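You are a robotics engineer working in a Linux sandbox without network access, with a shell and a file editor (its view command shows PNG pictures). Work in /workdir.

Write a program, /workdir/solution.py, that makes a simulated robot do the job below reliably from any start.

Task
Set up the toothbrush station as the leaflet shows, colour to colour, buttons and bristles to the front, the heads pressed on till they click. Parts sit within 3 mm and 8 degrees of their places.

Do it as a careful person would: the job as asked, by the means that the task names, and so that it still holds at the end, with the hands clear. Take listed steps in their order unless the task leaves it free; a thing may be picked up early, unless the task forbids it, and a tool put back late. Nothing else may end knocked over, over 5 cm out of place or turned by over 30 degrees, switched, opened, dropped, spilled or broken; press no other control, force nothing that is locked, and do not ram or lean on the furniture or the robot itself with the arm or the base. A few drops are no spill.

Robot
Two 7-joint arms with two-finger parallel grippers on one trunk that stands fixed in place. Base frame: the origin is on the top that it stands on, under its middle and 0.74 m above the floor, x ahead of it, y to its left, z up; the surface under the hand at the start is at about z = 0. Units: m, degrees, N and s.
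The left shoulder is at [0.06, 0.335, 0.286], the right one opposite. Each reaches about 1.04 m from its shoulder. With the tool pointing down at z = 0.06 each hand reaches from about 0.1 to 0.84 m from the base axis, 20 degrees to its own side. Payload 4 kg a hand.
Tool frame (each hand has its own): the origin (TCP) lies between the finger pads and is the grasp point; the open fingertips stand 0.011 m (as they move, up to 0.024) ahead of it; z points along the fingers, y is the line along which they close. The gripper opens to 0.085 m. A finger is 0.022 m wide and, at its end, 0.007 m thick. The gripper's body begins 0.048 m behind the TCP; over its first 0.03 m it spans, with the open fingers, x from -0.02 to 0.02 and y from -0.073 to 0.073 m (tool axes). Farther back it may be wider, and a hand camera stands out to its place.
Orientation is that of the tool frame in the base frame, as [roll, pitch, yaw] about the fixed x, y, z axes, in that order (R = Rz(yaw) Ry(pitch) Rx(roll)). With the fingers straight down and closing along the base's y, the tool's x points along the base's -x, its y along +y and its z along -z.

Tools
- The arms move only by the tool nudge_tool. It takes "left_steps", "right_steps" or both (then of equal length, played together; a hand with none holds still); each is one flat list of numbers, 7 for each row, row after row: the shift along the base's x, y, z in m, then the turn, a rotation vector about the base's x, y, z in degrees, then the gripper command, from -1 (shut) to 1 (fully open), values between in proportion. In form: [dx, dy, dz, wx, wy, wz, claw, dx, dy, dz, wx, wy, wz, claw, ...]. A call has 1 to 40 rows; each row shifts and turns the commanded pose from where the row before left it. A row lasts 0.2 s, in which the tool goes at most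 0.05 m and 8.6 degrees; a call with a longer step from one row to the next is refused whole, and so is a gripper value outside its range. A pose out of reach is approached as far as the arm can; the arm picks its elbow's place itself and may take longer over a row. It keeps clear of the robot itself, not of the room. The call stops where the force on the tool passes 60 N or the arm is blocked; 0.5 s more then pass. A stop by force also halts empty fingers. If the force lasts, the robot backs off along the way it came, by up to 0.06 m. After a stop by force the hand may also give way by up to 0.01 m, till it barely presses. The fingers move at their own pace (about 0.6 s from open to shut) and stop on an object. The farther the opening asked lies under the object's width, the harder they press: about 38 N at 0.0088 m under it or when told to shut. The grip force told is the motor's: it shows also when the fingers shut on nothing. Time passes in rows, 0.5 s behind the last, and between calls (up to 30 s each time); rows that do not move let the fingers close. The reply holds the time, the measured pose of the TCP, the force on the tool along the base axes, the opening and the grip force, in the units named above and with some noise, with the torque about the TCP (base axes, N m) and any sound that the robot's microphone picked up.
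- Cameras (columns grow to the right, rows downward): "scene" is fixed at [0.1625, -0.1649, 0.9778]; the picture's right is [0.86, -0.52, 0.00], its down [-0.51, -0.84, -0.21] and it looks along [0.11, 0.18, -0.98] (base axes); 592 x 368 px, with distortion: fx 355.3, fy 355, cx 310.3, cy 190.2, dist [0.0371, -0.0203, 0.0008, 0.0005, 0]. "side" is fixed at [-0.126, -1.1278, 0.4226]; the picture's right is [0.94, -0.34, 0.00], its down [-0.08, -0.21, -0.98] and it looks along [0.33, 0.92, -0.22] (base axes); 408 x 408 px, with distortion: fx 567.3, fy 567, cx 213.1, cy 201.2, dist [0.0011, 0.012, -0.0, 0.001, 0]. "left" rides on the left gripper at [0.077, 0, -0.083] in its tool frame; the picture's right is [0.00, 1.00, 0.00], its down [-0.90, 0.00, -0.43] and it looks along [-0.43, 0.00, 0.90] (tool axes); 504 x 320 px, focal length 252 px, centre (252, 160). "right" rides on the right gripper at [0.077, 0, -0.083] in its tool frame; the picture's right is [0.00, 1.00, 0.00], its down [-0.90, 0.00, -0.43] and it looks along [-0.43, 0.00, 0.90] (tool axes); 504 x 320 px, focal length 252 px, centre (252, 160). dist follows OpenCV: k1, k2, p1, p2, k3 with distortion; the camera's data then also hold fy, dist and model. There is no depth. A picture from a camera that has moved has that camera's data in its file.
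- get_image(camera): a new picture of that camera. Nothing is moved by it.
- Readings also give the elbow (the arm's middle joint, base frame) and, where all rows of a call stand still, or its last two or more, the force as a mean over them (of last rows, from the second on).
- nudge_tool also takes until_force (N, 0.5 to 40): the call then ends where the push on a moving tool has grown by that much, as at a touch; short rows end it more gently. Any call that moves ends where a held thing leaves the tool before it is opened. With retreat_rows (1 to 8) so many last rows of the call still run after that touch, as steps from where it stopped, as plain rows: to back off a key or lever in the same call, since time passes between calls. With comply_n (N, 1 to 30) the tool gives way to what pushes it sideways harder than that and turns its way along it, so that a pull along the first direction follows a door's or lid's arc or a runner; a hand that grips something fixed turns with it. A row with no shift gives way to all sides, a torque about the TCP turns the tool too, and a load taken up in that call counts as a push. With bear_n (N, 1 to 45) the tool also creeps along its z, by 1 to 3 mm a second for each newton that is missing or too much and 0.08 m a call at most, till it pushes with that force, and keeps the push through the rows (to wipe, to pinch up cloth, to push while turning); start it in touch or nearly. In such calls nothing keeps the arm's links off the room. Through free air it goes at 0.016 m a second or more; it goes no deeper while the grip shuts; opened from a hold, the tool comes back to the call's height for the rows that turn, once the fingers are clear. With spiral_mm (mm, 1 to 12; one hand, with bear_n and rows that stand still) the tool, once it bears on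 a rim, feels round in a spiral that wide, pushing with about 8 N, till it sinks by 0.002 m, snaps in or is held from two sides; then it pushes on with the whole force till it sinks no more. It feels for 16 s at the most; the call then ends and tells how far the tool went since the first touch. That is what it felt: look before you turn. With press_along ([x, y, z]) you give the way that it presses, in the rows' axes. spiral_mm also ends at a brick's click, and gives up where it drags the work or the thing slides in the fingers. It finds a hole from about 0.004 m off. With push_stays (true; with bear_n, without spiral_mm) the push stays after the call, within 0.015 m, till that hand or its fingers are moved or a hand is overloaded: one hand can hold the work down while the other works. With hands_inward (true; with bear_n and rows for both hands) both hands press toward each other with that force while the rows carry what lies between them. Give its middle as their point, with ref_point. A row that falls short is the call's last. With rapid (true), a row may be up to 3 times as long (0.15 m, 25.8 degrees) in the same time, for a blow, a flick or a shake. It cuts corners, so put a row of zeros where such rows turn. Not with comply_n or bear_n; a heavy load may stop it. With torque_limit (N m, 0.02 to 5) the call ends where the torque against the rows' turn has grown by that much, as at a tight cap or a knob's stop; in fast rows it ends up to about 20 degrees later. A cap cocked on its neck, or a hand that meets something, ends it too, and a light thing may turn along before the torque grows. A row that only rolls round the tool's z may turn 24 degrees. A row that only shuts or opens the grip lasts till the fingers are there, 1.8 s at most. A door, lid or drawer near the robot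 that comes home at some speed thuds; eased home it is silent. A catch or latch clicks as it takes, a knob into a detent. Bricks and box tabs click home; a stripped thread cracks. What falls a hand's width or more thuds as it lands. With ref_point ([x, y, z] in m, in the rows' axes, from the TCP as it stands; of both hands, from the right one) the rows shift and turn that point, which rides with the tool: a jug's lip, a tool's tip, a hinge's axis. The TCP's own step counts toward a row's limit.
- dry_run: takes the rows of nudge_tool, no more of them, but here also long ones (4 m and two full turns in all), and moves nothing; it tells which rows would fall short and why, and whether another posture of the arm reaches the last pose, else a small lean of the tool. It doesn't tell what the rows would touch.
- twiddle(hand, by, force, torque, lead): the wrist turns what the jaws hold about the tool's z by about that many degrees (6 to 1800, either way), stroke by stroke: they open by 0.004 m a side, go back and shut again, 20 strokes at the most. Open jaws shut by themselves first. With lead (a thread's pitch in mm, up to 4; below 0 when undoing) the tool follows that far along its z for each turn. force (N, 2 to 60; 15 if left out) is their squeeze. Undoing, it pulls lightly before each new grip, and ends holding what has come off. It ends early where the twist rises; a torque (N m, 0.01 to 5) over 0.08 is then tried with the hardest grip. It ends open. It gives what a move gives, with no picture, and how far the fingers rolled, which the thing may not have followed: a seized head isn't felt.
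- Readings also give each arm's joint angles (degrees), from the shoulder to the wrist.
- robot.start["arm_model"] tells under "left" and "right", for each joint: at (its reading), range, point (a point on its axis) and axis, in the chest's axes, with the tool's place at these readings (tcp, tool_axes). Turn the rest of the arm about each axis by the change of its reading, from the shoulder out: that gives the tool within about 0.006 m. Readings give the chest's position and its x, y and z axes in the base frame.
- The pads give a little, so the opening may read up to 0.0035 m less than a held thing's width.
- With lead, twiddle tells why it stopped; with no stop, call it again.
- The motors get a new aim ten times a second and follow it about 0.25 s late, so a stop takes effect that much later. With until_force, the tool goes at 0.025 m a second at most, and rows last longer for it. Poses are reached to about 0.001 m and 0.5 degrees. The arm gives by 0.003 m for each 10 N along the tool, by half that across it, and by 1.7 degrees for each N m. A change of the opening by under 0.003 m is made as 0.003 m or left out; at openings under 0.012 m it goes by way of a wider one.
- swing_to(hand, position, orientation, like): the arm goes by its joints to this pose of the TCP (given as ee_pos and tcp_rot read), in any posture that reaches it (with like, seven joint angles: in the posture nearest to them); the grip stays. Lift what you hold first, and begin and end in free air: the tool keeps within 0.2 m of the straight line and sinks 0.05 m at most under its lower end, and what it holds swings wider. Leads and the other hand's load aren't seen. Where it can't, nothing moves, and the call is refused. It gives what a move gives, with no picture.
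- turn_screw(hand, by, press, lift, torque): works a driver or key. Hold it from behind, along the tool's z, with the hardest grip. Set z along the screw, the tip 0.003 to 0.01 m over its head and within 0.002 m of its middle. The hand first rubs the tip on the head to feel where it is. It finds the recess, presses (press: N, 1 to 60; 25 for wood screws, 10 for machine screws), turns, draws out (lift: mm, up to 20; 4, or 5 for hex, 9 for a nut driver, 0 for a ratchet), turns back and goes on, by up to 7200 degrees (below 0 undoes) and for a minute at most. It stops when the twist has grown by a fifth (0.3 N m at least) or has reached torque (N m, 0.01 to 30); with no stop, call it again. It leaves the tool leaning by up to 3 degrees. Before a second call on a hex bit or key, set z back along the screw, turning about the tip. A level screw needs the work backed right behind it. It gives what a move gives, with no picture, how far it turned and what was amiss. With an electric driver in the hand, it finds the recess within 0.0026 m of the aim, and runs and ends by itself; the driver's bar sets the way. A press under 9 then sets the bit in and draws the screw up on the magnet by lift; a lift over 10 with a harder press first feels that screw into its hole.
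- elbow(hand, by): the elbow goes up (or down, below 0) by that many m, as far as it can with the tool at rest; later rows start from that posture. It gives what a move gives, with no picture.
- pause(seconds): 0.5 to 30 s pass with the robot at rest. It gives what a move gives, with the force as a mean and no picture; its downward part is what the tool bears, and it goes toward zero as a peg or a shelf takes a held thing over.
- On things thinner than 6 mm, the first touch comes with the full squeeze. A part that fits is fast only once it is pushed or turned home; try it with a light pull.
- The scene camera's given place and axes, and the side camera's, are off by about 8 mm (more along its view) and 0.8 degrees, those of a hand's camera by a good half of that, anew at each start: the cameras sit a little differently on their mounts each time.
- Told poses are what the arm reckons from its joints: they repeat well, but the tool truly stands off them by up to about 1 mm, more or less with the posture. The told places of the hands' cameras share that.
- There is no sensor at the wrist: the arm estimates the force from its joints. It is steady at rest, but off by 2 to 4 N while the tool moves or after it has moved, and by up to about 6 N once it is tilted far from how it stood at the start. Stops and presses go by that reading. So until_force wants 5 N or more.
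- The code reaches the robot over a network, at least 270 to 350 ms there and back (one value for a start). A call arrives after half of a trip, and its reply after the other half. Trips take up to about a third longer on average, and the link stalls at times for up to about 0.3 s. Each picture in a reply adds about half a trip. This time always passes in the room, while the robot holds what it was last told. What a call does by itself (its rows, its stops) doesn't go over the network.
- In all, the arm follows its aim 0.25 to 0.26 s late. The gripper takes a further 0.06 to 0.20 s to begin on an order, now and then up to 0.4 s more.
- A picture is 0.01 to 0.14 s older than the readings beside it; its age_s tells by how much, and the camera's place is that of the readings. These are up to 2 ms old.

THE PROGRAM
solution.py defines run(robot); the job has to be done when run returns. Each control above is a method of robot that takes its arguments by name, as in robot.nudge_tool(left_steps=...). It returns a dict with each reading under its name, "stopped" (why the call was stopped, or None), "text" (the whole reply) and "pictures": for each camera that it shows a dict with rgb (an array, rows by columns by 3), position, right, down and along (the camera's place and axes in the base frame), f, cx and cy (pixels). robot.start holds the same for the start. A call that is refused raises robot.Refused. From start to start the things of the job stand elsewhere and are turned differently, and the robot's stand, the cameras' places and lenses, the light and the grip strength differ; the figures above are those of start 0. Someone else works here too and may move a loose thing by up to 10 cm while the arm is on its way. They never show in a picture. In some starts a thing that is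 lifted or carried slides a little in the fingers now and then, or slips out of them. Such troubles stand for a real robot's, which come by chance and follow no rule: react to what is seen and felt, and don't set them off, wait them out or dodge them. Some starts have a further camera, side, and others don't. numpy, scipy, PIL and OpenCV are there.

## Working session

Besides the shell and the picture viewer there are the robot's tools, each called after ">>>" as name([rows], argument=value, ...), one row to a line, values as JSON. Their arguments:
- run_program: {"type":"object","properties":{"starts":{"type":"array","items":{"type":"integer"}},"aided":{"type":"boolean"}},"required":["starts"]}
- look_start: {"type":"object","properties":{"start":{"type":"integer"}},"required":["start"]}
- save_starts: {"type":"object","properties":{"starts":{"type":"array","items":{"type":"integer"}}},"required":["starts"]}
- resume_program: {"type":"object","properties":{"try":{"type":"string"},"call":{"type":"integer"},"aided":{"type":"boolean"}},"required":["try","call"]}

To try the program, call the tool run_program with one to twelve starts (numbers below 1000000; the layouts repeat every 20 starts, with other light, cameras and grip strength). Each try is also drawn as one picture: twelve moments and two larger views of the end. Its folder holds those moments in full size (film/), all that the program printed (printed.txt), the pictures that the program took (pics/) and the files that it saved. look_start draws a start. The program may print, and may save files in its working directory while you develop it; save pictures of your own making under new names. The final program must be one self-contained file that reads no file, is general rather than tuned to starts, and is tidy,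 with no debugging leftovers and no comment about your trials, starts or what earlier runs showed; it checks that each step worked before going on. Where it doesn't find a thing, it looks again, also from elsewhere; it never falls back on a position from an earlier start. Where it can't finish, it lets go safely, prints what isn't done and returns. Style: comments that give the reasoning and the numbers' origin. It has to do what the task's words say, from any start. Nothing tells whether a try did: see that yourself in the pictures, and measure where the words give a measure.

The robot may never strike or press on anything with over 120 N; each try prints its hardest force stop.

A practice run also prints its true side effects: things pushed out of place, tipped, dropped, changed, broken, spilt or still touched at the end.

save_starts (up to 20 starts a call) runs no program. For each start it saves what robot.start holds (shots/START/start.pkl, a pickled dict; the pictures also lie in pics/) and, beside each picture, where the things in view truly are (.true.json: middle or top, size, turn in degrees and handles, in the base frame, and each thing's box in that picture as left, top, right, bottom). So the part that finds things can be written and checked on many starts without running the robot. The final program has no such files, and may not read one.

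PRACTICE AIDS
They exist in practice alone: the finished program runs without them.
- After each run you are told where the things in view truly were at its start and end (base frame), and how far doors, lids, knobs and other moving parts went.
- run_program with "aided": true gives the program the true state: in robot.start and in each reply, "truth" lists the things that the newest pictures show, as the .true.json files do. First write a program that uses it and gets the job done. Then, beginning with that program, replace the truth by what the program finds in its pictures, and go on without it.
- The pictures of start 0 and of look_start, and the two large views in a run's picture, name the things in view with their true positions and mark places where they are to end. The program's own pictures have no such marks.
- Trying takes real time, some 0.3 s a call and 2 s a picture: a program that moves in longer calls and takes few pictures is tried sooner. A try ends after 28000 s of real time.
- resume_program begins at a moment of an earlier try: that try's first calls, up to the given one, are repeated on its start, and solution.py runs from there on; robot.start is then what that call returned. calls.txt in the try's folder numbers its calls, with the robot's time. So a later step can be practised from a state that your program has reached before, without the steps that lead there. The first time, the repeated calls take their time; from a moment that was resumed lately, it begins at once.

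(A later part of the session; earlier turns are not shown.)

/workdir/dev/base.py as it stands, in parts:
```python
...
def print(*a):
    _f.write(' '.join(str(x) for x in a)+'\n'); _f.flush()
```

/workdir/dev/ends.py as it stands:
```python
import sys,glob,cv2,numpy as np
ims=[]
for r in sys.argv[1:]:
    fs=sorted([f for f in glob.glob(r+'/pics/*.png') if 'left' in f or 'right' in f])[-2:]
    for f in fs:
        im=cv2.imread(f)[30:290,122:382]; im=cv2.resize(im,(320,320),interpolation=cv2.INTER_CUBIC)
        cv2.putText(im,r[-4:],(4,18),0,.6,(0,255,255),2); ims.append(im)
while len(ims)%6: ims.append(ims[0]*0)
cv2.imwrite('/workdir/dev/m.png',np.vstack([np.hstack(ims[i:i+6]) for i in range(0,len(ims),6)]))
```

>>> run_program(starts=[1140,1141,1142,1143,1144,1145,1146,1147,1148,1149])

```text
start 1140: the program ran to its end; ended at 635 s after 267 calls; force stops 0; side effects: none; picture: runs/052_start1140/film.png
truly, at the start (base frame, m): blue brush handle middle [0.37, 0.09, 0.084], turned -90.0 degrees; blue brush ring middle [0.153, 0.085, 0.005], turned -23.0 degrees; orange brush handle middle [0.37, 0.22, 0.084], turned -90.0 degrees; orange brush ring middle [0.194, -0.071, 0.014], turned -56.0 degrees; pink brush handle middle [0.37, 0.155, 0.084], turned -90.0 degrees; pink brush ring middle [0.201, -0.131, 0.014], turned 56.0 degrees; sand timer middle [0.247, -0.215, 0.047], turned 74.0 degrees; sonic brush head middle [0.362, -0.235, 0.044], turned -90.0 degrees; sonic brush head middle [0.362, -0.295, 0.044], turned -90.0 degrees; sonic brush head middle [0.362, -0.355, 0.044], turned -90.0 degrees; toothbrush leaflet middle [0.58, 0.029, 0.133], turned -87.0 degrees; toothbrush station middle [0.3, -0.07, 0.021], turned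 -90.0 degrees; green work board middle [0.31, -0.07, 0.012], turned -90.0 degrees
truly, at the end (base frame, m): blue brush handle middle [0.3, -0.002, 0.092], turned -90.0 degrees; blue brush ring middle [0.3, -0.001, 0.147], turned -21.0 degrees; orange brush handle middle [0.3, -0.054, 0.092], turned -90.0 degrees; orange brush ring middle [0.3, -0.054, 0.147], turned -55.0 degrees; pink brush handle middle [0.3, -0.106, 0.092], turned -90.0 degrees; pink brush ring middle [0.299, -0.106, 0.147], turned 55.0 degrees; sand timer middle [0.301, -0.155, 0.055], turned 59.0 degrees; sonic brush head middle [0.297, -0.106, 0.187], turned -90.0 degrees; sonic brush head middle [0.298, -0.054, 0.187], turned -89.0 degrees; sonic brush head middle [0.298, -0.002, 0.187], turned -90.0 degrees
The station is set up.

start 1141: the program ran to its end; ended at 661 s after 269 calls; force stops 0; side effects: none; picture: runs/052_start1141/film.png
truly, at the start (base frame, m): blue brush handle middle [0.42, 0.19, 0.084], turned -90.0 degrees; blue brush ring middle [0.201, 0.287, 0.005], turned -110.0 degrees; orange brush handle middle [0.42, 0.32, 0.084], turned -90.0 degrees; orange brush ring middle [0.242, 0.192, 0.014], turned 153.0 degrees; pink brush handle middle [0.42, 0.255, 0.084], turned -90.0 degrees; pink brush ring middle [0.199, 0.186, 0.005], turned 22.0 degrees; sand timer middle [0.243, -0.257, 0.047], turned -36.0 degrees; sonic brush head middle [0.412, -0.135, 0.044], turned -90.0 degrees; sonic brush head middle [0.412, -0.195, 0.044], turned -90.0 degrees; sonic brush head middle [0.412, -0.255, 0.044], turned -90.0 degrees; toothbrush station middle [0.35, 0.03, 0.021], turned -90.0 degrees; green work board middle [0.36, 0.03,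 0.012], turned -90.0 degrees; toothbrush leaflet middle [0.631, 0.096, 0.133], turned -86.0 degrees
truly, at the end (base frame, m): blue brush handle middle [0.35, 0.098, 0.092], turned -90.0 degrees; blue brush ring middle [0.35, 0.098, 0.147], turned -110.0 degrees; orange brush handle middle [0.35, 0.046, 0.092], turned -90.0 degrees; orange brush ring middle [0.35, 0.046, 0.147], turned 155.0 degrees; pink brush handle middle [0.35, -0.006, 0.092], turned -90.0 degrees; pink brush ring middle [0.35, -0.006, 0.147], turned 23.0 degrees; sand timer middle [0.351, -0.055, 0.055], turned -66.0 degrees; sonic brush head middle [0.348, -0.006, 0.187], turned -90.0 degrees; sonic brush head middle [0.348, 0.046, 0.187], turned -89.0 degrees; sonic brush head middle [0.347, 0.098, 0.187], turned -90.0 degrees; toothbrush leaflet middle [0.631, 0.096, 0.133], turned -86.0 degrees
The station is set up.

start 1142: the program ran to its end; ended at 741 s after 298 calls; force stops 0; side effects: none; picture: runs/052_start1142/film.png
truly, at the start (base frame, m): blue brush handle middle [0.37, 0.19, 0.084], turned -90.0 degrees; blue brush ring middle [0.147, 0.225, 0.005], turned 173.0 degrees; orange brush handle middle [0.37, 0.32, 0.084], turned -90.0 degrees; orange brush ring middle [0.147, 0.15, 0.005], turned -23.0 degrees; pink brush handle middle [0.37, 0.255, 0.084], turned -90.0 degrees; pink brush ring middle [0.222, 0.084, 0.014], turned 47.0 degrees; sand timer middle [0.126, -0.131, 0.012], turned 89.0 degrees; sonic brush head middle [0.362, -0.135, 0.044], turned -90.0 degrees; sonic brush head middle [0.362, -0.195, 0.044], turned -90.0 degrees; sonic brush head middle [0.362, -0.255, 0.044], turned -90.0 degrees; toothbrush leaflet middle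 [0.576, 0.059, 0.133], turned -88.0 degrees; toothbrush station middle [0.3, 0.03, 0.021], turned -90.0 degrees; green work board middle [0.31, 0.03, 0.012], turned -90.0 degrees
truly, at the end (base frame, m): blue brush handle middle [0.3, 0.098, 0.092], turned -90.0 degrees; blue brush ring middle [0.301, 0.098, 0.147], turned 173.0 degrees; orange brush handle middle [0.3, 0.046, 0.092], turned -91.0 degrees; orange brush ring middle [0.301, 0.046, 0.147], turned -22.0 degrees; pink brush handle middle [0.3, -0.006, 0.092], turned -90.0 degrees; pink brush ring middle [0.3, -0.006, 0.147], turned 11.0 degrees; sand timer middle [0.3, -0.054, 0.055], turned 72.0 degrees; sonic brush head middle [0.298, -0.006, 0.187], turned -89.0 degrees; sonic brush head middle [0.297, 0.046, 0.187], turned -89.0 degrees; sonic brush head middle [0.298, 0.098, 0.187], turned -88.0 degrees; toothbrush leaflet middle [0.576, 0.059, 0.133], turned -88.0 degrees
pink ring: it slipped out of the fingers
The station is set up.

start 1143: the program ran to its end; ended at 676 s after 279 calls; force stops 0; side effects: none; picture: runs/052_start1143/film.png
truly, at the start (base frame, m): blue brush handle middle [0.32, 0.19, 0.084], turned -90.0 degrees; blue brush ring middle [0.098, 0.399, 0.005], turned -4.0 degrees; orange brush handle middle [0.32, 0.32, 0.084], turned -90.0 degrees; orange brush ring middle [0.175, 0.118, 0.014], turned 105.0 degrees; pink brush handle middle [0.32, 0.255, 0.084], turned -90.0 degrees; pink brush ring middle [0.167, 0.289, 0.014], turned 171.0 degrees; sand timer middle [0.181, -0.245, 0.047], turned -173.0 degrees; sonic brush head middle [0.312, -0.135, 0.044], turned -90.0 degrees; sonic brush head middle [0.312, -0.195, 0.044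], turned -90.0 degrees; sonic brush head middle [0.312, -0.255, 0.044], turned -90.0 degrees; toothbrush leaflet middle [0.534, 0.024, 0.133], turned -90.0 degrees; toothbrush station middle [0.25, 0.03, 0.021], turned -90.0 degrees; green work board middle [0.26, 0.03, 0.012], turned -90.0 degrees
truly, at the end (base frame, m): blue brush handle middle [0.251, 0.098, 0.092], turned -90.0 degrees; blue brush ring middle [0.251, 0.099, 0.147], turned -4.0 degrees; orange brush handle middle [0.25, 0.046, 0.092], turned -90.0 degrees; orange brush ring middle [0.25, 0.047, 0.147], turned 88.0 degrees; pink brush handle middle [0.25, -0.006, 0.092], turned -90.0 degrees; pink brush ring middle [0.251, -0.006, 0.147], turned 173.0 degrees; sand timer middle [0.251, -0.054, 0.055], turned 113.0 degrees; sonic brush head middle [0.248, -0.006, 0.187], turned -90.0 degrees; sonic brush head middle [0.248, 0.046, 0.187], turned -90.0 degrees; sonic brush head middle [0.248, 0.098, 0.187], turned -89.0 degrees; toothbrush leaflet middle [0.534, 0.024, 0.133], turned -90.0 degrees
The station is set up.

start 1144: the program ran to its end; ended at 642 s after 264 calls; force stops 0; side effects: none; picture: runs/052_start1144/film.png
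truly, at the start (base frame, m): blue brush handle middle [0.37, 0.19, 0.084], turned -90.0 degrees; blue brush ring middle [0.216, 0.118, 0.014], turned -51.0 degrees; orange brush handle middle [0.37, 0.32, 0.084], turned -90.0 degrees; orange brush ring middle [0.234, 0.169, 0.014], turned -56.0 degrees; pink brush handle middle [0.37, 0.255, 0.084], turned -90.0 degrees; pink brush ring middle [0.165, 0.42, 0.005], turned -39.0 degrees; sand timer middle [0.202, -0.042, 0.047], turned 152.0 degrees; sonic brush head middle [0.362, -0.135, 0.044], turned -90.0 degrees; sonic brush head middle [0.362, -0.195, 0.044], turned -90.0 degrees; sonic brush head middle [0.362, -0.255, 0.044], turned -90.0 degrees; toothbrush leaflet middle [0.566, 0.02, 0.133], turned -89.0 degrees; toothbrush station middle [0.3, 0.03, 0.021], turned -90.0 degrees; green work board middle [0.31, 0.03, 0.012], turned -90.0 degrees
truly, at the end (base frame, m): blue brush handle middle [0.3, 0.098, 0.092], turned -90.0 degrees; blue brush ring middle [0.301, 0.098, 0.147], turned -51.0 degrees; orange brush handle middle [0.3, 0.046, 0.092], turned -90.0 degrees; orange brush ring middle [0.3, 0.047, 0.147], turned -55.0 degrees; pink brush handle middle [0.3, -0.006, 0.092], turned -90.0 degrees; pink brush ring middle [0.301, -0.006, 0.147], turned -38.0 degrees; sand timer middle [0.301, -0.054, 0.055], turned 152.0 degrees; sonic brush head middle [0.298, -0.006, 0.187], turned -89.0 degrees; sonic brush head middle [0.298, 0.046, 0.187], turned -90.0 degrees; sonic brush head middle [0.297, 0.098, 0.187], turned -88.0 degrees
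The station is set up.

start 1145: the program ran to its end; ended at 647 s after 267 calls; force stops 0; side effects: none; picture: runs/052_start1145/film.png
truly, at the start (base frame, m): blue brush handle middle [0.37, 0.04, 0.084], turned -90.0 degrees; blue brush ring middle [0.199, 0.121, 0.014], turned -125.0 degrees; orange brush handle middle [0.37, 0.17, 0.084], turned -90.0 degrees; orange brush ring middle [0.208, -0.253, 0.014], turned 11.0 degrees; pink brush handle middle [0.37, 0.105, 0.084], turned -90.0 degrees; pink brush ring middle [0.154, 0.03, 0.005], turned 23.0 degrees; sand timer middle [0.212, -0.367, 0.047], turned -164.0 degrees; sonic brush head middle [0.362, -0.285, 0.044], turned -90.0 degrees; sonic brush head middle [0.362, -0.345, 0.044], turned -90.0 degrees; sonic brush head middle [0.362, -0.405, 0.044], turned -90.0 degrees; toothbrush leaflet middle [0.571, -0.084, 0.133], turned -91.0 degrees; toothbrush station middle [0.3, -0.12, 0.021], turned -90.0 degrees; green work board middle [0.31, -0.12, 0.012], turned -90.0 degrees
truly, at the end (base frame, m): blue brush handle middle [0.3, -0.052, 0.092], turned -90.0 degrees; blue brush ring middle [0.301, -0.052, 0.147], turned -125.0 degrees; orange brush handle middle [0.3, -0.104, 0.092], turned -90.0 degrees; orange brush ring middle [0.299, -0.104, 0.147], turned 10.0 degrees; pink brush handle middle [0.3, -0.156, 0.092], turned -90.0 degrees; pink brush ring middle [0.3, -0.155, 0.147], turned 22.0 degrees; sand timer middle [0.3, -0.205, 0.055], turned 167.0 degrees; sonic brush head middle [0.297, -0.156, 0.187], turned -89.0 degrees; sonic brush head middle [0.297, -0.104, 0.187], turned -90.0 degrees; sonic brush head middle [0.297, -0.052, 0.187], turned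 -90.0 degrees; toothbrush leaflet middle [0.571, -0.084, 0.133], turned -91.0 degrees; toothbrush station middle [0.3, -0.12, 0.021], turned -90.0 degrees; green work board middle [0.31, -0.12, 0.012], turned -90.0 degrees
The station is set up.

start 1146: the program ran to its end; ended at 709 s after 282 calls; force stops 0; side effects: none; picture: runs/052_start1146/film.png
truly, at the start (base frame, m): blue brush handle middle [0.37, 0.04, 0.084], turned -90.0 degrees; blue brush ring middle [0.173, 0.272, 0.005], turned 132.0 degrees; orange brush handle middle [0.37, 0.17, 0.084], turned -90.0 degrees; orange brush ring middle [0.173, 0.123, 0.014], turned 112.0 degrees; pink brush handle middle [0.37, 0.105, 0.084], turned -90.0 degrees; pink brush ring middle [0.2, -0.023, 0.014], turned -53.0 degrees; sand timer middle [0.132, -0.272, 0.012], turned 90.0 degrees; sonic brush head middle [0.362, -0.285, 0.044], turned -90.0 degrees; sonic brush head middle [0.362, -0.345, 0.044], turned -90.0 degrees; sonic brush head middle [0.362, -0.405, 0.044], turned -90.0 degrees; toothbrush leaflet middle [0.568, -0.187, 0.133], turned -91.0 degrees; toothbrush station middle [0.3, -0.12, 0.021], turned -90.0 degrees; green work board middle [0.31, -0.12, 0.012], turned -90.0 degrees
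truly, at the end (base frame, m): blue brush handle middle [0.3, -0.052, 0.092], turned -90.0 degrees; blue brush ring middle [0.3, -0.052, 0.147], turned 158.0 degrees; orange brush handle middle [0.3, -0.104, 0.092], turned -90.0 degrees; orange brush ring middle [0.299, -0.104, 0.147], turned 114.0 degrees; pink brush handle middle [0.3, -0.156, 0.092], turned -90.0 degrees; pink brush ring middle [0.3, -0.156, 0.147], turned -53.0 degrees; sand timer middle [0.301, -0.205, 0.055], turned 55.0 degrees; sonic brush head middle [0.297, -0.156, 0.187], turned -90.0 degrees; sonic brush head middle [0.297, -0.104, 0.187], turned -90.0 degrees; sonic brush head middle [0.297, -0.052, 0.187], turned -89.0 degrees; toothbrush leaflet middle [0.568, -0.187, 0.133], turned -91.0 degrees; toothbrush station middle [0.3, -0.12, 0.021], turned -90.0 degrees; green work board middle [0.31, -0.12, 0.012], turned -90.0 degrees
The station is set up.

start 1147: the program ran to its end; ended at 745 s after 298 calls; force stops 0; side effects: none; picture: runs/052_start1147/film.png
truly, at the start (base frame, m): blue brush handle middle [0.42, 0.14, 0.084], turned -90.0 degrees; blue brush ring middle [0.303, 0.226, 0.014], turned 28.0 degrees; orange brush handle middle [0.42, 0.27, 0.084], turned -90.0 degrees; orange brush ring middle [0.281, 0.316, 0.01], turned 116.0 degrees; pink brush handle middle [0.42, 0.205, 0.084], turned -90.0 degrees; pink brush ring middle [0.261, 0.147, 0.014], turned -15.0 degrees; sand timer middle [0.172, -0.194, 0.012], turned 90.0 degrees; sonic brush head middle [0.412, -0.185, 0.044], turned -90.0 degrees; sonic brush head middle [0.412, -0.245, 0.044], turned -90.0 degrees; sonic brush head middle [0.412, -0.305, 0.044], turned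 -90.0 degrees; toothbrush leaflet middle [0.636, -0.022, 0.133], turned -89.0 degrees; toothbrush station middle [0.35, -0.02, 0.021], turned -90.0 degrees; green work board middle [0.36, -0.02, 0.012], turned -90.0 degrees
truly, at the end (base frame, m): blue brush handle middle [0.35, 0.048, 0.092], turned -91.0 degrees; blue brush ring middle [0.35, 0.048, 0.147], turned 28.0 degrees; orange brush handle middle [0.35, -0.004, 0.092], turned -90.0 degrees; orange brush ring middle [0.35, -0.004, 0.147], turned -170.0 degrees; pink brush handle middle [0.35, -0.056, 0.092], turned -90.0 degrees; pink brush ring middle [0.35, -0.055, 0.147], turned -23.0 degrees; sand timer middle [0.35, -0.105, 0.055], turned 106.0 degrees; sonic brush head middle [0.348, -0.056, 0.187], turned -90.0 degrees; sonic brush head middle [0.347, -0.004, 0.187], turned -89.0 degrees; sonic brush head middle [0.347, 0.048, 0.187], turned -89.0 degrees
The station is set up.

start 1148: the program ran to its end; ended at 709 s after 284 calls; force stops 0; side effects: none; picture: runs/052_start1148/film.png
truly, at the start (base frame, m): blue brush handle middle [0.37, 0.14, 0.084], turned -90.0 degrees; blue brush ring middle [0.195, 0.284, 0.014], turned 14.0 degrees; orange brush handle middle [0.37, 0.27, 0.084], turned -90.0 degrees; orange brush ring middle [0.187, 0.032, 0.014], turned -7.0 degrees; pink brush handle middle [0.37, 0.205, 0.084], turned -90.0 degrees; pink brush ring middle [0.211, 0.151, 0.014], turned 102.0 degrees; sand timer middle [0.122, -0.015, 0.012], turned 86.0 degrees; sonic brush head middle [0.362, -0.185, 0.044], turned -90.0 degrees; sonic brush head middle [0.362, -0.245, 0.044], turned -90.0 degrees; sonic brush head middle [0.362, -0.305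, 0.044], turned -90.0 degrees; toothbrush leaflet middle [0.573, -0.041, 0.133], turned -92.0 degrees; toothbrush station middle [0.3, -0.02, 0.021], turned -90.0 degrees; green work board middle [0.31, -0.02, 0.012], turned -90.0 degrees
truly, at the end (base frame, m): blue brush handle middle [0.301, 0.048, 0.092], turned -90.0 degrees; blue brush ring middle [0.301, 0.048, 0.147], turned 10.0 degrees; orange brush handle middle [0.3, -0.004, 0.092], turned -89.0 degrees; orange brush ring middle [0.3, -0.004, 0.147], turned -7.0 degrees; pink brush handle middle [0.3, -0.056, 0.092], turned -90.0 degrees; pink brush ring middle [0.299, -0.056, 0.147], turned 102.0 degrees; sand timer middle [0.3, -0.104, 0.055], turned 45.0 degrees; sonic brush head middle [0.297, -0.056, 0.187], turned -89.0 degrees; sonic brush head middle [0.297, -0.004, 0.187], turned -90.0 degrees; sonic brush head middle [0.298, 0.048, 0.187], turned -89.0 degrees; toothbrush leaflet middle [0.573, -0.041, 0.133], turned -92.0 degrees
The station is set up.

start 1149: the program ran to its end; ended at 653 s after 259 calls; force stops 0; side effects: none; picture: runs/052_start1149/film.png
truly, at the start (base frame, m): blue brush handle middle [0.42, 0.09, 0.084], turned -90.0 degrees; blue brush ring middle [0.231, 0.098, 0.014], turned -64.0 degrees; orange brush handle middle [0.42, 0.22, 0.084], turned -90.0 degrees; orange brush ring middle [0.228, -0.067, 0.014], turned -21.0 degrees; pink brush handle middle [0.42, 0.155, 0.084], turned -90.0 degrees; pink brush ring middle [0.198, 0.201, 0.005], turned -159.0 degrees; sand timer middle [0.273, -0.011, 0.047], turned 67.0 degrees; sonic brush head middle [0.412, -0.235, 0.044], turned -90.0 degrees; sonic brush head middle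 [0.412, -0.295, 0.044], turned -90.0 degrees; sonic brush head middle [0.412, -0.355, 0.044], turned -90.0 degrees; toothbrush leaflet middle [0.627, -0.151, 0.133], turned -94.0 degrees; toothbrush station middle [0.35, -0.07, 0.021], turned -90.0 degrees; green work board middle [0.36, -0.07, 0.012], turned -90.0 degrees
truly, at the end (base frame, m): blue brush handle middle [0.35, -0.002, 0.092], turned -90.0 degrees; blue brush ring middle [0.35, -0.002, 0.147], turned -64.0 degrees; orange brush handle middle [0.35, -0.054, 0.092], turned -90.0 degrees; orange brush ring middle [0.35, -0.053, 0.147], turned -20.0 degrees; pink brush handle middle [0.35, -0.106, 0.092], turned -90.0 degrees; pink brush ring middle [0.351, -0.106, 0.147], turned -159.0 degrees; sand timer middle [0.351, -0.153, 0.055], turned -83.0 degrees; sonic brush head middle [0.347, -0.106, 0.187], turned -90.0 degrees; sonic brush head middle [0.348, -0.054, 0.187], turned -91.0 degrees; sonic brush head middle [0.347, -0.002, 0.187], turned -90.0 degrees; toothbrush leaflet middle [0.627, -0.151, 0.133], turned -94.0 degrees
The station is set up.
```

>>> run_program(starts=[1150,1151,1152,1153,1154,1155,1156,1157,1158,1159])

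```text
start 1150: the program ran to its end; ended at 723 s after 290 calls; force stops 0; side effects: none; picture: runs/053_start1150/film.png
truly, at the start (base frame, m): blue brush handle middle [0.37, 0.24, 0.084], turned -90.0 degrees; blue brush ring middle [0.156, 0.217, 0.005], turned 86.0 degrees; orange brush handle middle [0.37, 0.37, 0.084], turned -90.0 degrees; orange brush ring middle [0.162, 0.291, 0.009], turned -87.0 degrees; pink brush handle middle [0.37, 0.305, 0.084], turned -90.0 degrees; pink brush ring middle [0.157, 0.39, 0.005], turned -62.0 degrees; sand timer middle [0.244, -0.301, 0.012], turned 1.0 degrees; sonic brush head middle [0.362, -0.085, 0.044], turned -90.0 degrees; sonic brush head middle [0.362, -0.145, 0.044], turned -90.0 degrees; sonic brush head middle [0.362, -0.205, 0.044], turned -90.0 degrees; toothbrush leaflet middle [0.579, -0.021, 0.133], turned -89.0 degrees; toothbrush station middle [0.3, 0.08, 0.021], turned -90.0 degrees; green work board middle [0.31, 0.08, 0.012], turned -90.0 degrees
truly, at the end (base frame, m): blue brush handle middle [0.3, 0.148, 0.092], turned -90.0 degrees; blue brush ring middle [0.301, 0.148, 0.147], turned 88.0 degrees; orange brush handle middle [0.3, 0.096, 0.092], turned -92.0 degrees; orange brush ring middle [0.3, 0.097, 0.147], turned -65.0 degrees; pink brush handle middle [0.3, 0.044, 0.092], turned -90.0 degrees; pink brush ring middle [0.3, 0.044, 0.147], turned -65.0 degrees; sand timer middle [0.299, -0.005, 0.055], turned -163.0 degrees; sonic brush head middle [0.298, 0.044, 0.187], turned -89.0 degrees; sonic brush head middle [0.297, 0.096, 0.187], turned -89.0 degrees; sonic brush head middle [0.298, 0.148, 0.187], turned -90.0 degrees
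The station is set up.

start 1151: the program ran to its end; ended at 729 s after 282 calls; force stops 0; side effects: none; picture: runs/053_start1151/film.png
truly, at the start (base frame, m): blue brush handle middle [0.37, 0.19, 0.084], turned -90.0 degrees; blue brush ring middle [0.145, 0.319, 0.005], turned -129.0 degrees; orange brush handle middle [0.37, 0.32, 0.084], turned -90.0 degrees; orange brush ring middle [0.215, -0.076, 0.014], turned -55.0 degrees; pink brush handle middle [0.37, 0.255, 0.084], turned -90.0 degrees; pink brush ring middle [0.16, 0.086, 0.005], turned -87.0 degrees; sand timer middle [0.124, -0.056, 0.012], turned -90.0 degrees; sonic brush head middle [0.362, -0.135, 0.044], turned -90.0 degrees; sonic brush head middle [0.362, -0.195, 0.044], turned -90.0 degrees; sonic brush head middle [0.362, -0.255, 0.044], turned -90.0 degrees; toothbrush leaflet middle [0.581, -0.01, 0.133], turned -90.0 degrees; toothbrush station middle [0.3, 0.03, 0.021], turned -90.0 degrees; green work board middle [0.31, 0.03, 0.012], turned -90.0 degrees
truly, at the end (base frame, m): blue brush handle middle [0.3, 0.098, 0.092], turned -90.0 degrees; blue brush ring middle [0.3, 0.098, 0.147], turned -128.0 degrees; orange brush handle middle [0.3, 0.046, 0.092], turned -90.0 degrees; orange brush ring middle [0.3, 0.046, 0.147], turned -55.0 degrees; pink brush handle middle [0.3, -0.006, 0.092], turned -90.0 degrees; pink brush ring middle [0.3, -0.006, 0.147], turned -87.0 degrees; sand timer middle [0.301, -0.054, 0.055], turned -170.0 degrees; sonic brush head middle [0.298, -0.006, 0.187], turned -89.0 degrees; sonic brush head middle [0.298, 0.046, 0.187], turned -89.0 degrees; sonic brush head middle [0.298, 0.098, 0.187], turned -91.0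 degrees
The station is set up.

start 1152: the program ran to its end; ended at 665 s after 262 calls; force stops 0; side effects: none; picture: runs/053_start1152/film.png
truly, at the start (base frame, m): blue brush handle middle [0.42, 0.14, 0.084], turned -90.0 degrees; blue brush ring middle [0.235, 0.161, 0.014], turned -130.0 degrees; orange brush handle middle [0.42, 0.27, 0.084], turned -90.0 degrees; orange brush ring middle [0.284, 0.159, 0.014], turned -61.0 degrees; pink brush handle middle [0.42, 0.205, 0.084], turned -90.0 degrees; pink brush ring middle [0.235, 0.021, 0.014], turned -19.0 degrees; sand timer middle [0.241, -0.139, 0.047], turned -7.0 degrees; sonic brush head middle [0.412, -0.185, 0.044], turned -90.0 degrees; sonic brush head middle [0.412, -0.245, 0.044], turned -90.0 degrees; sonic brush head middle [0.412, -0.305, 0.044], turned -90.0 degrees; toothbrush leaflet middle [0.631, -0.116, 0.133], turned -89.0 degrees; toothbrush station middle [0.35, -0.02, 0.021], turned -90.0 degrees; green work board middle [0.36, -0.02, 0.012], turned -90.0 degrees
truly, at the end (base frame, m): blue brush handle middle [0.35, 0.048, 0.092], turned -90.0 degrees; blue brush ring middle [0.35, 0.048, 0.147], turned -129.0 degrees; orange brush handle middle [0.35, -0.004, 0.092], turned -90.0 degrees; orange brush ring middle [0.35, -0.003, 0.147], turned -60.0 degrees; pink brush handle middle [0.35, -0.056, 0.092], turned -90.0 degrees; pink brush ring middle [0.35, -0.055, 0.147], turned -19.0 degrees; sand timer middle [0.351, -0.104, 0.055], turned -21.0 degrees; sonic brush head middle [0.347, -0.056, 0.187], turned -89.0 degrees; sonic brush head middle [0.348, -0.004, 0.187], turned -89.0 degrees; sonic brush head middle [0.348, 0.048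, 0.187], turned -89.0 degrees; toothbrush leaflet middle [0.631, -0.116, 0.133], turned -89.0 degrees
The station is set up.

start 1153: the program ran to its end; ended at 656 s after 262 calls; force stops 0; side effects: none; picture: runs/053_start1153/film.png
truly, at the start (base frame, m): blue brush handle middle [0.42, 0.09, 0.084], turned -90.0 degrees; blue brush ring middle [0.263, 0.071, 0.014], turned -68.0 degrees; orange brush handle middle [0.42, 0.22, 0.084], turned -90.0 degrees; orange brush ring middle [0.23, 0.013, 0.014], turned 49.0 degrees; pink brush handle middle [0.42, 0.155, 0.084], turned -90.0 degrees; pink brush ring middle [0.296, 0.226, 0.014], turned -125.0 degrees; sand timer middle [0.257, -0.105, 0.047], turned 148.0 degrees; sonic brush head middle [0.412, -0.235, 0.044], turned -90.0 degrees; sonic brush head middle [0.412, -0.295, 0.044], turned -90.0 degrees; sonic brush head middle [0.412, -0.355, 0.044], turned -90.0 degrees; toothbrush leaflet middle [0.645, -0.096, 0.133], turned -91.0 degrees; toothbrush station middle [0.35, -0.07, 0.021], turned -90.0 degrees; green work board middle [0.36, -0.07, 0.012], turned -90.0 degrees
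truly, at the end (base frame, m): blue brush handle middle [0.35, -0.002, 0.092], turned -90.0 degrees; blue brush ring middle [0.351, -0.002, 0.147], turned -66.0 degrees; orange brush handle middle [0.35, -0.054, 0.092], turned -90.0 degrees; orange brush ring middle [0.35, -0.054, 0.147], turned 49.0 degrees; pink brush handle middle [0.35, -0.105, 0.092], turned -90.0 degrees; pink brush ring middle [0.35, -0.105, 0.147], turned -123.0 degrees; sand timer middle [0.351, -0.155, 0.055], turned 14.0 degrees; sonic brush head middle [0.347, -0.106, 0.187], turned -89.0 degrees; sonic brush head middle [0.348, -0.054, 0.187], turned -89.0 degrees; sonic brush head middle [0.348, -0.002, 0.187], turned -90.0 degrees; toothbrush leaflet middle [0.645, -0.096, 0.133], turned -91.0 degrees
The station is set up.

start 1154: the program ran to its end; ended at 803 s after 316 calls; force stops 0; side effects: none; picture: runs/053_start1154/film.png
truly, at the start (base frame, m): blue brush handle middle [0.42, 0.14, 0.084], turned -90.0 degrees; blue brush ring middle [0.246, 0.049, 0.014], turned 162.0 degrees; orange brush handle middle [0.42, 0.27, 0.084], turned -90.0 degrees; orange brush ring middle [0.201, -0.072, 0.005], turned -165.0 degrees; pink brush handle middle [0.42, 0.205, 0.084], turned -90.0 degrees; pink brush ring middle [0.272, 0.298, 0.014], turned -31.0 degrees; sand timer middle [0.199, -0.274, 0.038], turned 152.0 degrees; sonic brush head middle [0.412, -0.185, 0.044], turned -90.0 degrees; sonic brush head middle [0.412, -0.245, 0.044], turned -90.0 degrees; sonic brush head middle [0.412, -0.305, 0.044], turned -90.0 degrees; toothbrush leaflet middle [0.646, -0.012, 0.133], turned -91.0 degrees; toothbrush station middle [0.35, -0.02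, 0.021], turned -90.0 degrees; green work board middle [0.36, -0.02, 0.012], turned -90.0 degrees
truly, at the end (base frame, m): blue brush handle middle [0.35, 0.048, 0.092], turned -91.0 degrees; blue brush ring middle [0.35, 0.048, 0.147], turned 163.0 degrees; orange brush handle middle [0.35, -0.004, 0.092], turned -90.0 degrees; orange brush ring middle [0.35, -0.004, 0.147], turned -162.0 degrees; pink brush handle middle [0.35, -0.056, 0.092], turned -90.0 degrees; pink brush ring middle [0.349, -0.055, 0.147], turned -32.0 degrees; sand timer middle [0.351, -0.104, 0.055], turned 93.0 degrees; sonic brush head middle [0.347, -0.056, 0.187], turned -90.0 degrees; sonic brush head middle [0.347, -0.004, 0.187], turned -90.0 degrees; sonic brush head middle [0.347, 0.048, 0.187], turned -89.0 degrees
blue handle: it slipped out of the fingers
The station is set up.

start 1155: the program ran to its end; ended at 669 s after 262 calls; force stops 0; side effects: none; picture: runs/053_start1155/film.png
truly, at the start (base frame, m): blue brush handle middle [0.42, 0.14, 0.084], turned -90.0 degrees; blue brush ring middle [0.216, 0.347, 0.005], turned 117.0 degrees; orange brush handle middle [0.42, 0.27, 0.084], turned -90.0 degrees; orange brush ring middle [0.236, 0.237, 0.014], turned -105.0 degrees; pink brush handle middle [0.42, 0.205, 0.084], turned -90.0 degrees; pink brush ring middle [0.221, 0.277, 0.014], turned 43.0 degrees; sand timer middle [0.248, 0.004, 0.047], turned -44.0 degrees; sonic brush head middle [0.412, -0.185, 0.044], turned -90.0 degrees; sonic brush head middle [0.412, -0.245, 0.044], turned -90.0 degrees; sonic brush head middle [0.412, -0.305, 0.044], turned -90.0 degrees; toothbrush leaflet middle [0.626, 0.019, 0.133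], turned -87.0 degrees; toothbrush station middle [0.35, -0.02, 0.021], turned -90.0 degrees; green work board middle [0.36, -0.02, 0.012], turned -90.0 degrees
truly, at the end (base frame, m): blue brush handle middle [0.35, 0.048, 0.092], turned -90.0 degrees; blue brush ring middle [0.35, 0.049, 0.147], turned 111.0 degrees; orange brush handle middle [0.35, -0.004, 0.092], turned -90.0 degrees; orange brush ring middle [0.35, -0.003, 0.147], turned -104.0 degrees; pink brush handle middle [0.35, -0.056, 0.092], turned -90.0 degrees; pink brush ring middle [0.35, -0.055, 0.147], turned 76.0 degrees; sand timer middle [0.351, -0.103, 0.055], turned -44.0 degrees; sonic brush head middle [0.348, -0.056, 0.187], turned -88.0 degrees; sonic brush head middle [0.348, -0.004, 0.187], turned -91.0 degrees; sonic brush head middle [0.348, 0.048, 0.187], turned -89.0 degrees
The station is set up.

start 1156: the program ran to its end; ended at 638 s after 254 calls; force stops 0; side effects: none; picture: runs/053_start1156/film.png
truly, at the start (base frame, m): blue brush handle middle [0.42, 0.24, 0.084], turned -90.0 degrees; blue brush ring middle [0.277, 0.305, 0.014], turned -19.0 degrees; orange brush handle middle [0.42, 0.37, 0.084], turned -90.0 degrees; orange brush ring middle [0.252, 0.39, 0.014], turned -74.0 degrees; pink brush handle middle [0.42, 0.305, 0.084], turned -90.0 degrees; pink brush ring middle [0.235, 0.225, 0.014], turned 76.0 degrees; sand timer middle [0.223, -0.083, 0.047], turned 45.0 degrees; sonic brush head middle [0.412, -0.085, 0.044], turned -90.0 degrees; sonic brush head middle [0.412, -0.145, 0.044], turned -90.0 degrees; sonic brush head middle [0.412, -0.205, 0.044], turned -90.0 degrees; toothbrush station middle [0.35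, 0.08, 0.021], turned -90.0 degrees; green work board middle [0.36, 0.08, 0.012], turned -90.0 degrees; toothbrush leaflet middle [0.616, 0.055, 0.133], turned -90.0 degrees
truly, at the end (base frame, m): blue brush handle middle [0.35, 0.148, 0.092], turned -90.0 degrees; blue brush ring middle [0.35, 0.149, 0.147], turned -18.0 degrees; orange brush handle middle [0.35, 0.096, 0.092], turned -90.0 degrees; orange brush ring middle [0.351, 0.096, 0.147], turned -73.0 degrees; pink brush handle middle [0.35, 0.044, 0.092], turned -90.0 degrees; pink brush ring middle [0.35, 0.044, 0.147], turned 77.0 degrees; sand timer middle [0.35, -0.005, 0.055], turned 104.0 degrees; sonic brush head middle [0.347, 0.044, 0.187], turned -89.0 degrees; sonic brush head middle [0.347, 0.096, 0.187], turned -89.0 degrees; sonic brush head middle [0.347, 0.148, 0.187], turned -91.0 degrees; toothbrush leaflet middle [0.616, 0.055, 0.133], turned -90.0 degrees; toothbrush station middle [0.35, 0.08, 0.021], turned -90.0 degrees
The station is set up.

start 1157: the program ran to its end; ended at 797 s after 325 calls; force stops 0; side effects: none; picture: runs/053_start1157/film.png
truly, at the start (base frame, m): blue brush handle middle [0.37, 0.14, 0.084], turned -90.0 degrees; blue brush ring middle [0.243, 0.29, 0.014], turned 142.0 degrees; orange brush handle middle [0.37, 0.27, 0.084], turned -90.0 degrees; orange brush ring middle [0.203, 0.338, 0.005], turned 78.0 degrees; pink brush handle middle [0.37, 0.205, 0.084], turned -90.0 degrees; pink brush ring middle [0.147, 0.166, 0.005], turned 173.0 degrees; sand timer middle [0.123, -0.068, 0.012], turned -85.0 degrees; sonic brush head middle [0.362, -0.185, 0.044], turned -90.0 degrees; sonic brush head middle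 [0.362, -0.245, 0.044], turned -90.0 degrees; sonic brush head middle [0.362, -0.305, 0.044], turned -90.0 degrees; toothbrush leaflet middle [0.581, -0.105, 0.133], turned -87.0 degrees; toothbrush station middle [0.3, -0.02, 0.021], turned -90.0 degrees; green work board middle [0.31, -0.02, 0.012], turned -90.0 degrees
truly, at the end (base frame, m): blue brush handle middle [0.3, 0.048, 0.092], turned -90.0 degrees; blue brush ring middle [0.301, 0.049, 0.147], turned 143.0 degrees; orange brush handle middle [0.3, -0.004, 0.092], turned -90.0 degrees; orange brush ring middle [0.3, -0.004, 0.147], turned 77.0 degrees; pink brush handle middle [0.3, -0.056, 0.092], turned -90.0 degrees; pink brush ring middle [0.3, -0.055, 0.147], turned 176.0 degrees; sand timer middle [0.299, -0.105, 0.055], turned -102.0 degrees; sonic brush head middle [0.297, -0.056, 0.187], turned -90.0 degrees; sonic brush head middle [0.298, -0.004, 0.187], turned -90.0 degrees; sonic brush head middle [0.298, 0.048, 0.187], turned -90.0 degrees; toothbrush leaflet middle [0.581, -0.105, 0.133], turned -87.0 degrees
orange handle: it slipped out of the fingers
The station is set up.

start 1158: the program ran to its end; ended at 656 s after 265 calls; force stops 0; side effects: none; picture: runs/053_start1158/film.png
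truly, at the start (base frame, m): blue brush handle middle [0.42, 0.04, 0.084], turned -90.0 degrees; blue brush ring middle [0.198, -0.14, 0.005], turned 21.0 degrees; orange brush handle middle [0.42, 0.17, 0.084], turned -90.0 degrees; orange brush ring middle [0.247, 0.173, 0.014], turned 62.0 degrees; pink brush handle middle [0.42, 0.105, 0.084], turned -90.0 degrees; pink brush ring middle [0.272, -0.028, 0.014], turned -40.0 degrees; sand timer middle [0.271, -0.257, 0.047], turned 91.0 degrees; sonic brush head middle [0.412, -0.285, 0.044], turned -90.0 degrees; sonic brush head middle [0.412, -0.345, 0.044], turned -90.0 degrees; sonic brush head middle [0.412, -0.405, 0.044], turned -90.0 degrees; toothbrush leaflet middle [0.626, -0.109, 0.133], turned -88.0 degrees; toothbrush station middle [0.35, -0.12, 0.021], turned -90.0 degrees; green work board middle [0.36, -0.12, 0.012], turned -90.0 degrees
truly, at the end (base frame, m): blue brush handle middle [0.35, -0.052, 0.092], turned -91.0 degrees; blue brush ring middle [0.35, -0.052, 0.147], turned 22.0 degrees; orange brush handle middle [0.35, -0.104, 0.092], turned -90.0 degrees; orange brush ring middle [0.35, -0.103, 0.147], turned 61.0 degrees; pink brush handle middle [0.35, -0.156, 0.092], turned -90.0 degrees; pink brush ring middle [0.35, -0.156, 0.147], turned -40.0 degrees; sand timer middle [0.351, -0.204, 0.055], turned 76.0 degrees; sonic brush head middle [0.347, -0.156, 0.187], turned -89.0 degrees; sonic brush head middle [0.347, -0.104, 0.187], turned -88.0 degrees; sonic brush head middle [0.348, -0.052, 0.187], turned -89.0 degrees; toothbrush leaflet middle [0.626, -0.109, 0.133], turned -88.0 degrees; toothbrush station middle [0.35, -0.12, 0.021], turned -90.0 degrees; green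 work board middle [0.36, -0.12, 0.012], turned -90.0 degrees
The station is set up.

start 1159: the program ran to its end; ended at 783 s after 319 calls; force stops 0; side effects: none; picture: runs/053_start1159/film.png
truly, at the start (base frame, m): blue brush handle middle [0.42, 0.14, 0.084], turned -90.0 degrees; blue brush ring middle [0.275, 0.364, 0.005], turned 93.0 degrees; orange brush handle middle [0.42, 0.27, 0.084], turned -90.0 degrees; orange brush ring middle [0.195, 0.119, 0.005], turned -50.0 degrees; pink brush handle middle [0.42, 0.205, 0.084], turned -90.0 degrees; pink brush ring middle [0.206, 0.048, 0.009], turned 96.0 degrees; sand timer middle [0.195, -0.142, 0.038], turned -174.0 degrees; sonic brush head middle [0.412, -0.185, 0.044], turned -90.0 degrees; sonic brush head middle [0.412, -0.245, 0.044], turned -90.0 degrees; sonic brush head middle [0.412, -0.305, 0.044], turned -90.0 degrees; toothbrush leaflet middle [0.638, 0.072, 0.133], turned -88.0 degrees; toothbrush station middle [0.35, -0.02, 0.021], turned -90.0 degrees; green work board middle [0.36, -0.02, 0.012], turned -90.0 degrees
truly, at the end (base frame, m): blue brush handle middle [0.35, 0.048, 0.092], turned -89.0 degrees; blue brush ring middle [0.351, 0.048, 0.147], turned 92.0 degrees; orange brush handle middle [0.35, -0.004, 0.092], turned -90.0 degrees; orange brush ring middle [0.351, -0.003, 0.147], turned -132.0 degrees; pink brush handle middle [0.35, -0.056, 0.092], turned -90.0 degrees; pink brush ring middle [0.349, -0.055, 0.148], turned 34.0 degrees; sand timer middle [0.35, -0.104, 0.055], turned 155.0 degrees; sonic brush head middle [0.347, -0.056, 0.187], turned -89.0 degrees; sonic brush head middle [0.348, -0.004, 0.187], turned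 -90.0 degrees; sonic brush head middle [0.348, 0.048, 0.187], turned -90.0 degrees; toothbrush leaflet middle [0.638, 0.072, 0.133], turned -88.0 degrees
orange ring: it slipped out of the fingers
The station is set up.
```

View /workdir/runs/053_start1159/film.png

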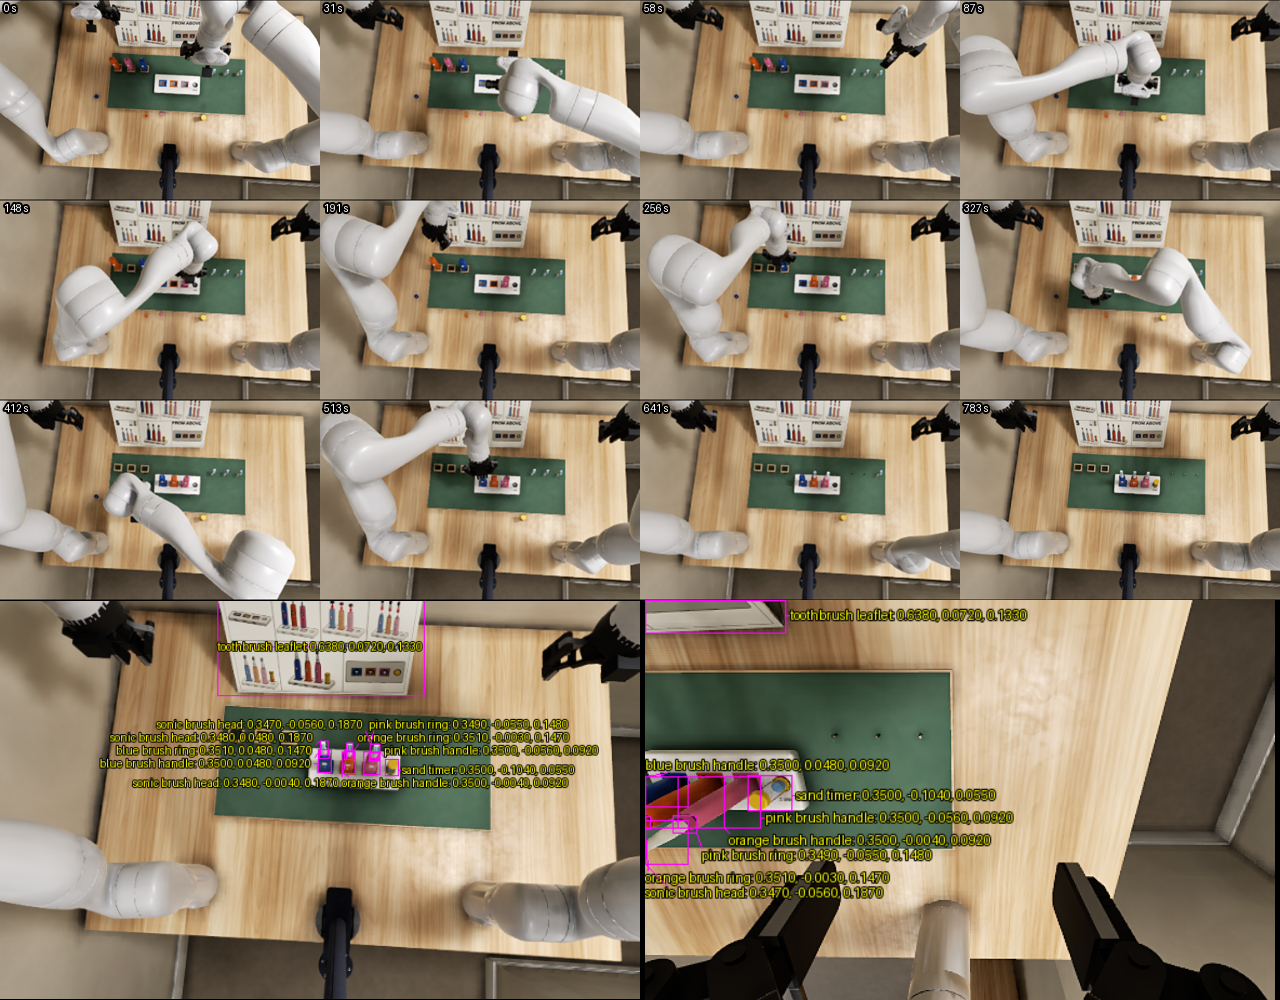

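```bash
cd /workdir; md5sum solution.py dev/final_052.py; grep -n -i 'truth\|open(\|pickle\|debug\|trial\|start [0-9]\|earlier run\|TODO\|imwrite' solution.py; python3 - <<'P'
import ast,re
s=open('/workdir/solution.py').read(); t=ast.parse(s)
names={n.name for n in ast.walk(t) if isinstance(n,(ast.FunctionDef,ast.ClassDef))}|{n.id for n in ast.walk(t) if isinstance(n,ast.Name) and n.id.isupper()}|{n.attr for n in ast.walk(t) if isinstance(n,ast.Attribute) and isinstance(n.ctx,ast.Store)}
print('used once:',[n for n in names if len(re.findall(r'\b'+n+r'\b',s))<2])
P
cat runs/05[23]_start11[45]?/printed.txt | sort | uniq -c; python3 dev/ends.py runs/052_start114? runs/053_start115?
```

```text
6790bf257e6c414b64d374cf83a40315  solution.py
6790bf257e6c414b64d374cf83a40315  dev/final_052.py
used once: []
     20 The station is set up.
      1 blue handle: it slipped out of the fingers
      1 orange handle: it slipped out of the fingers
      1 orange ring: it slipped out of the fingers
      1 pink ring: it slipped out of the fingers
```

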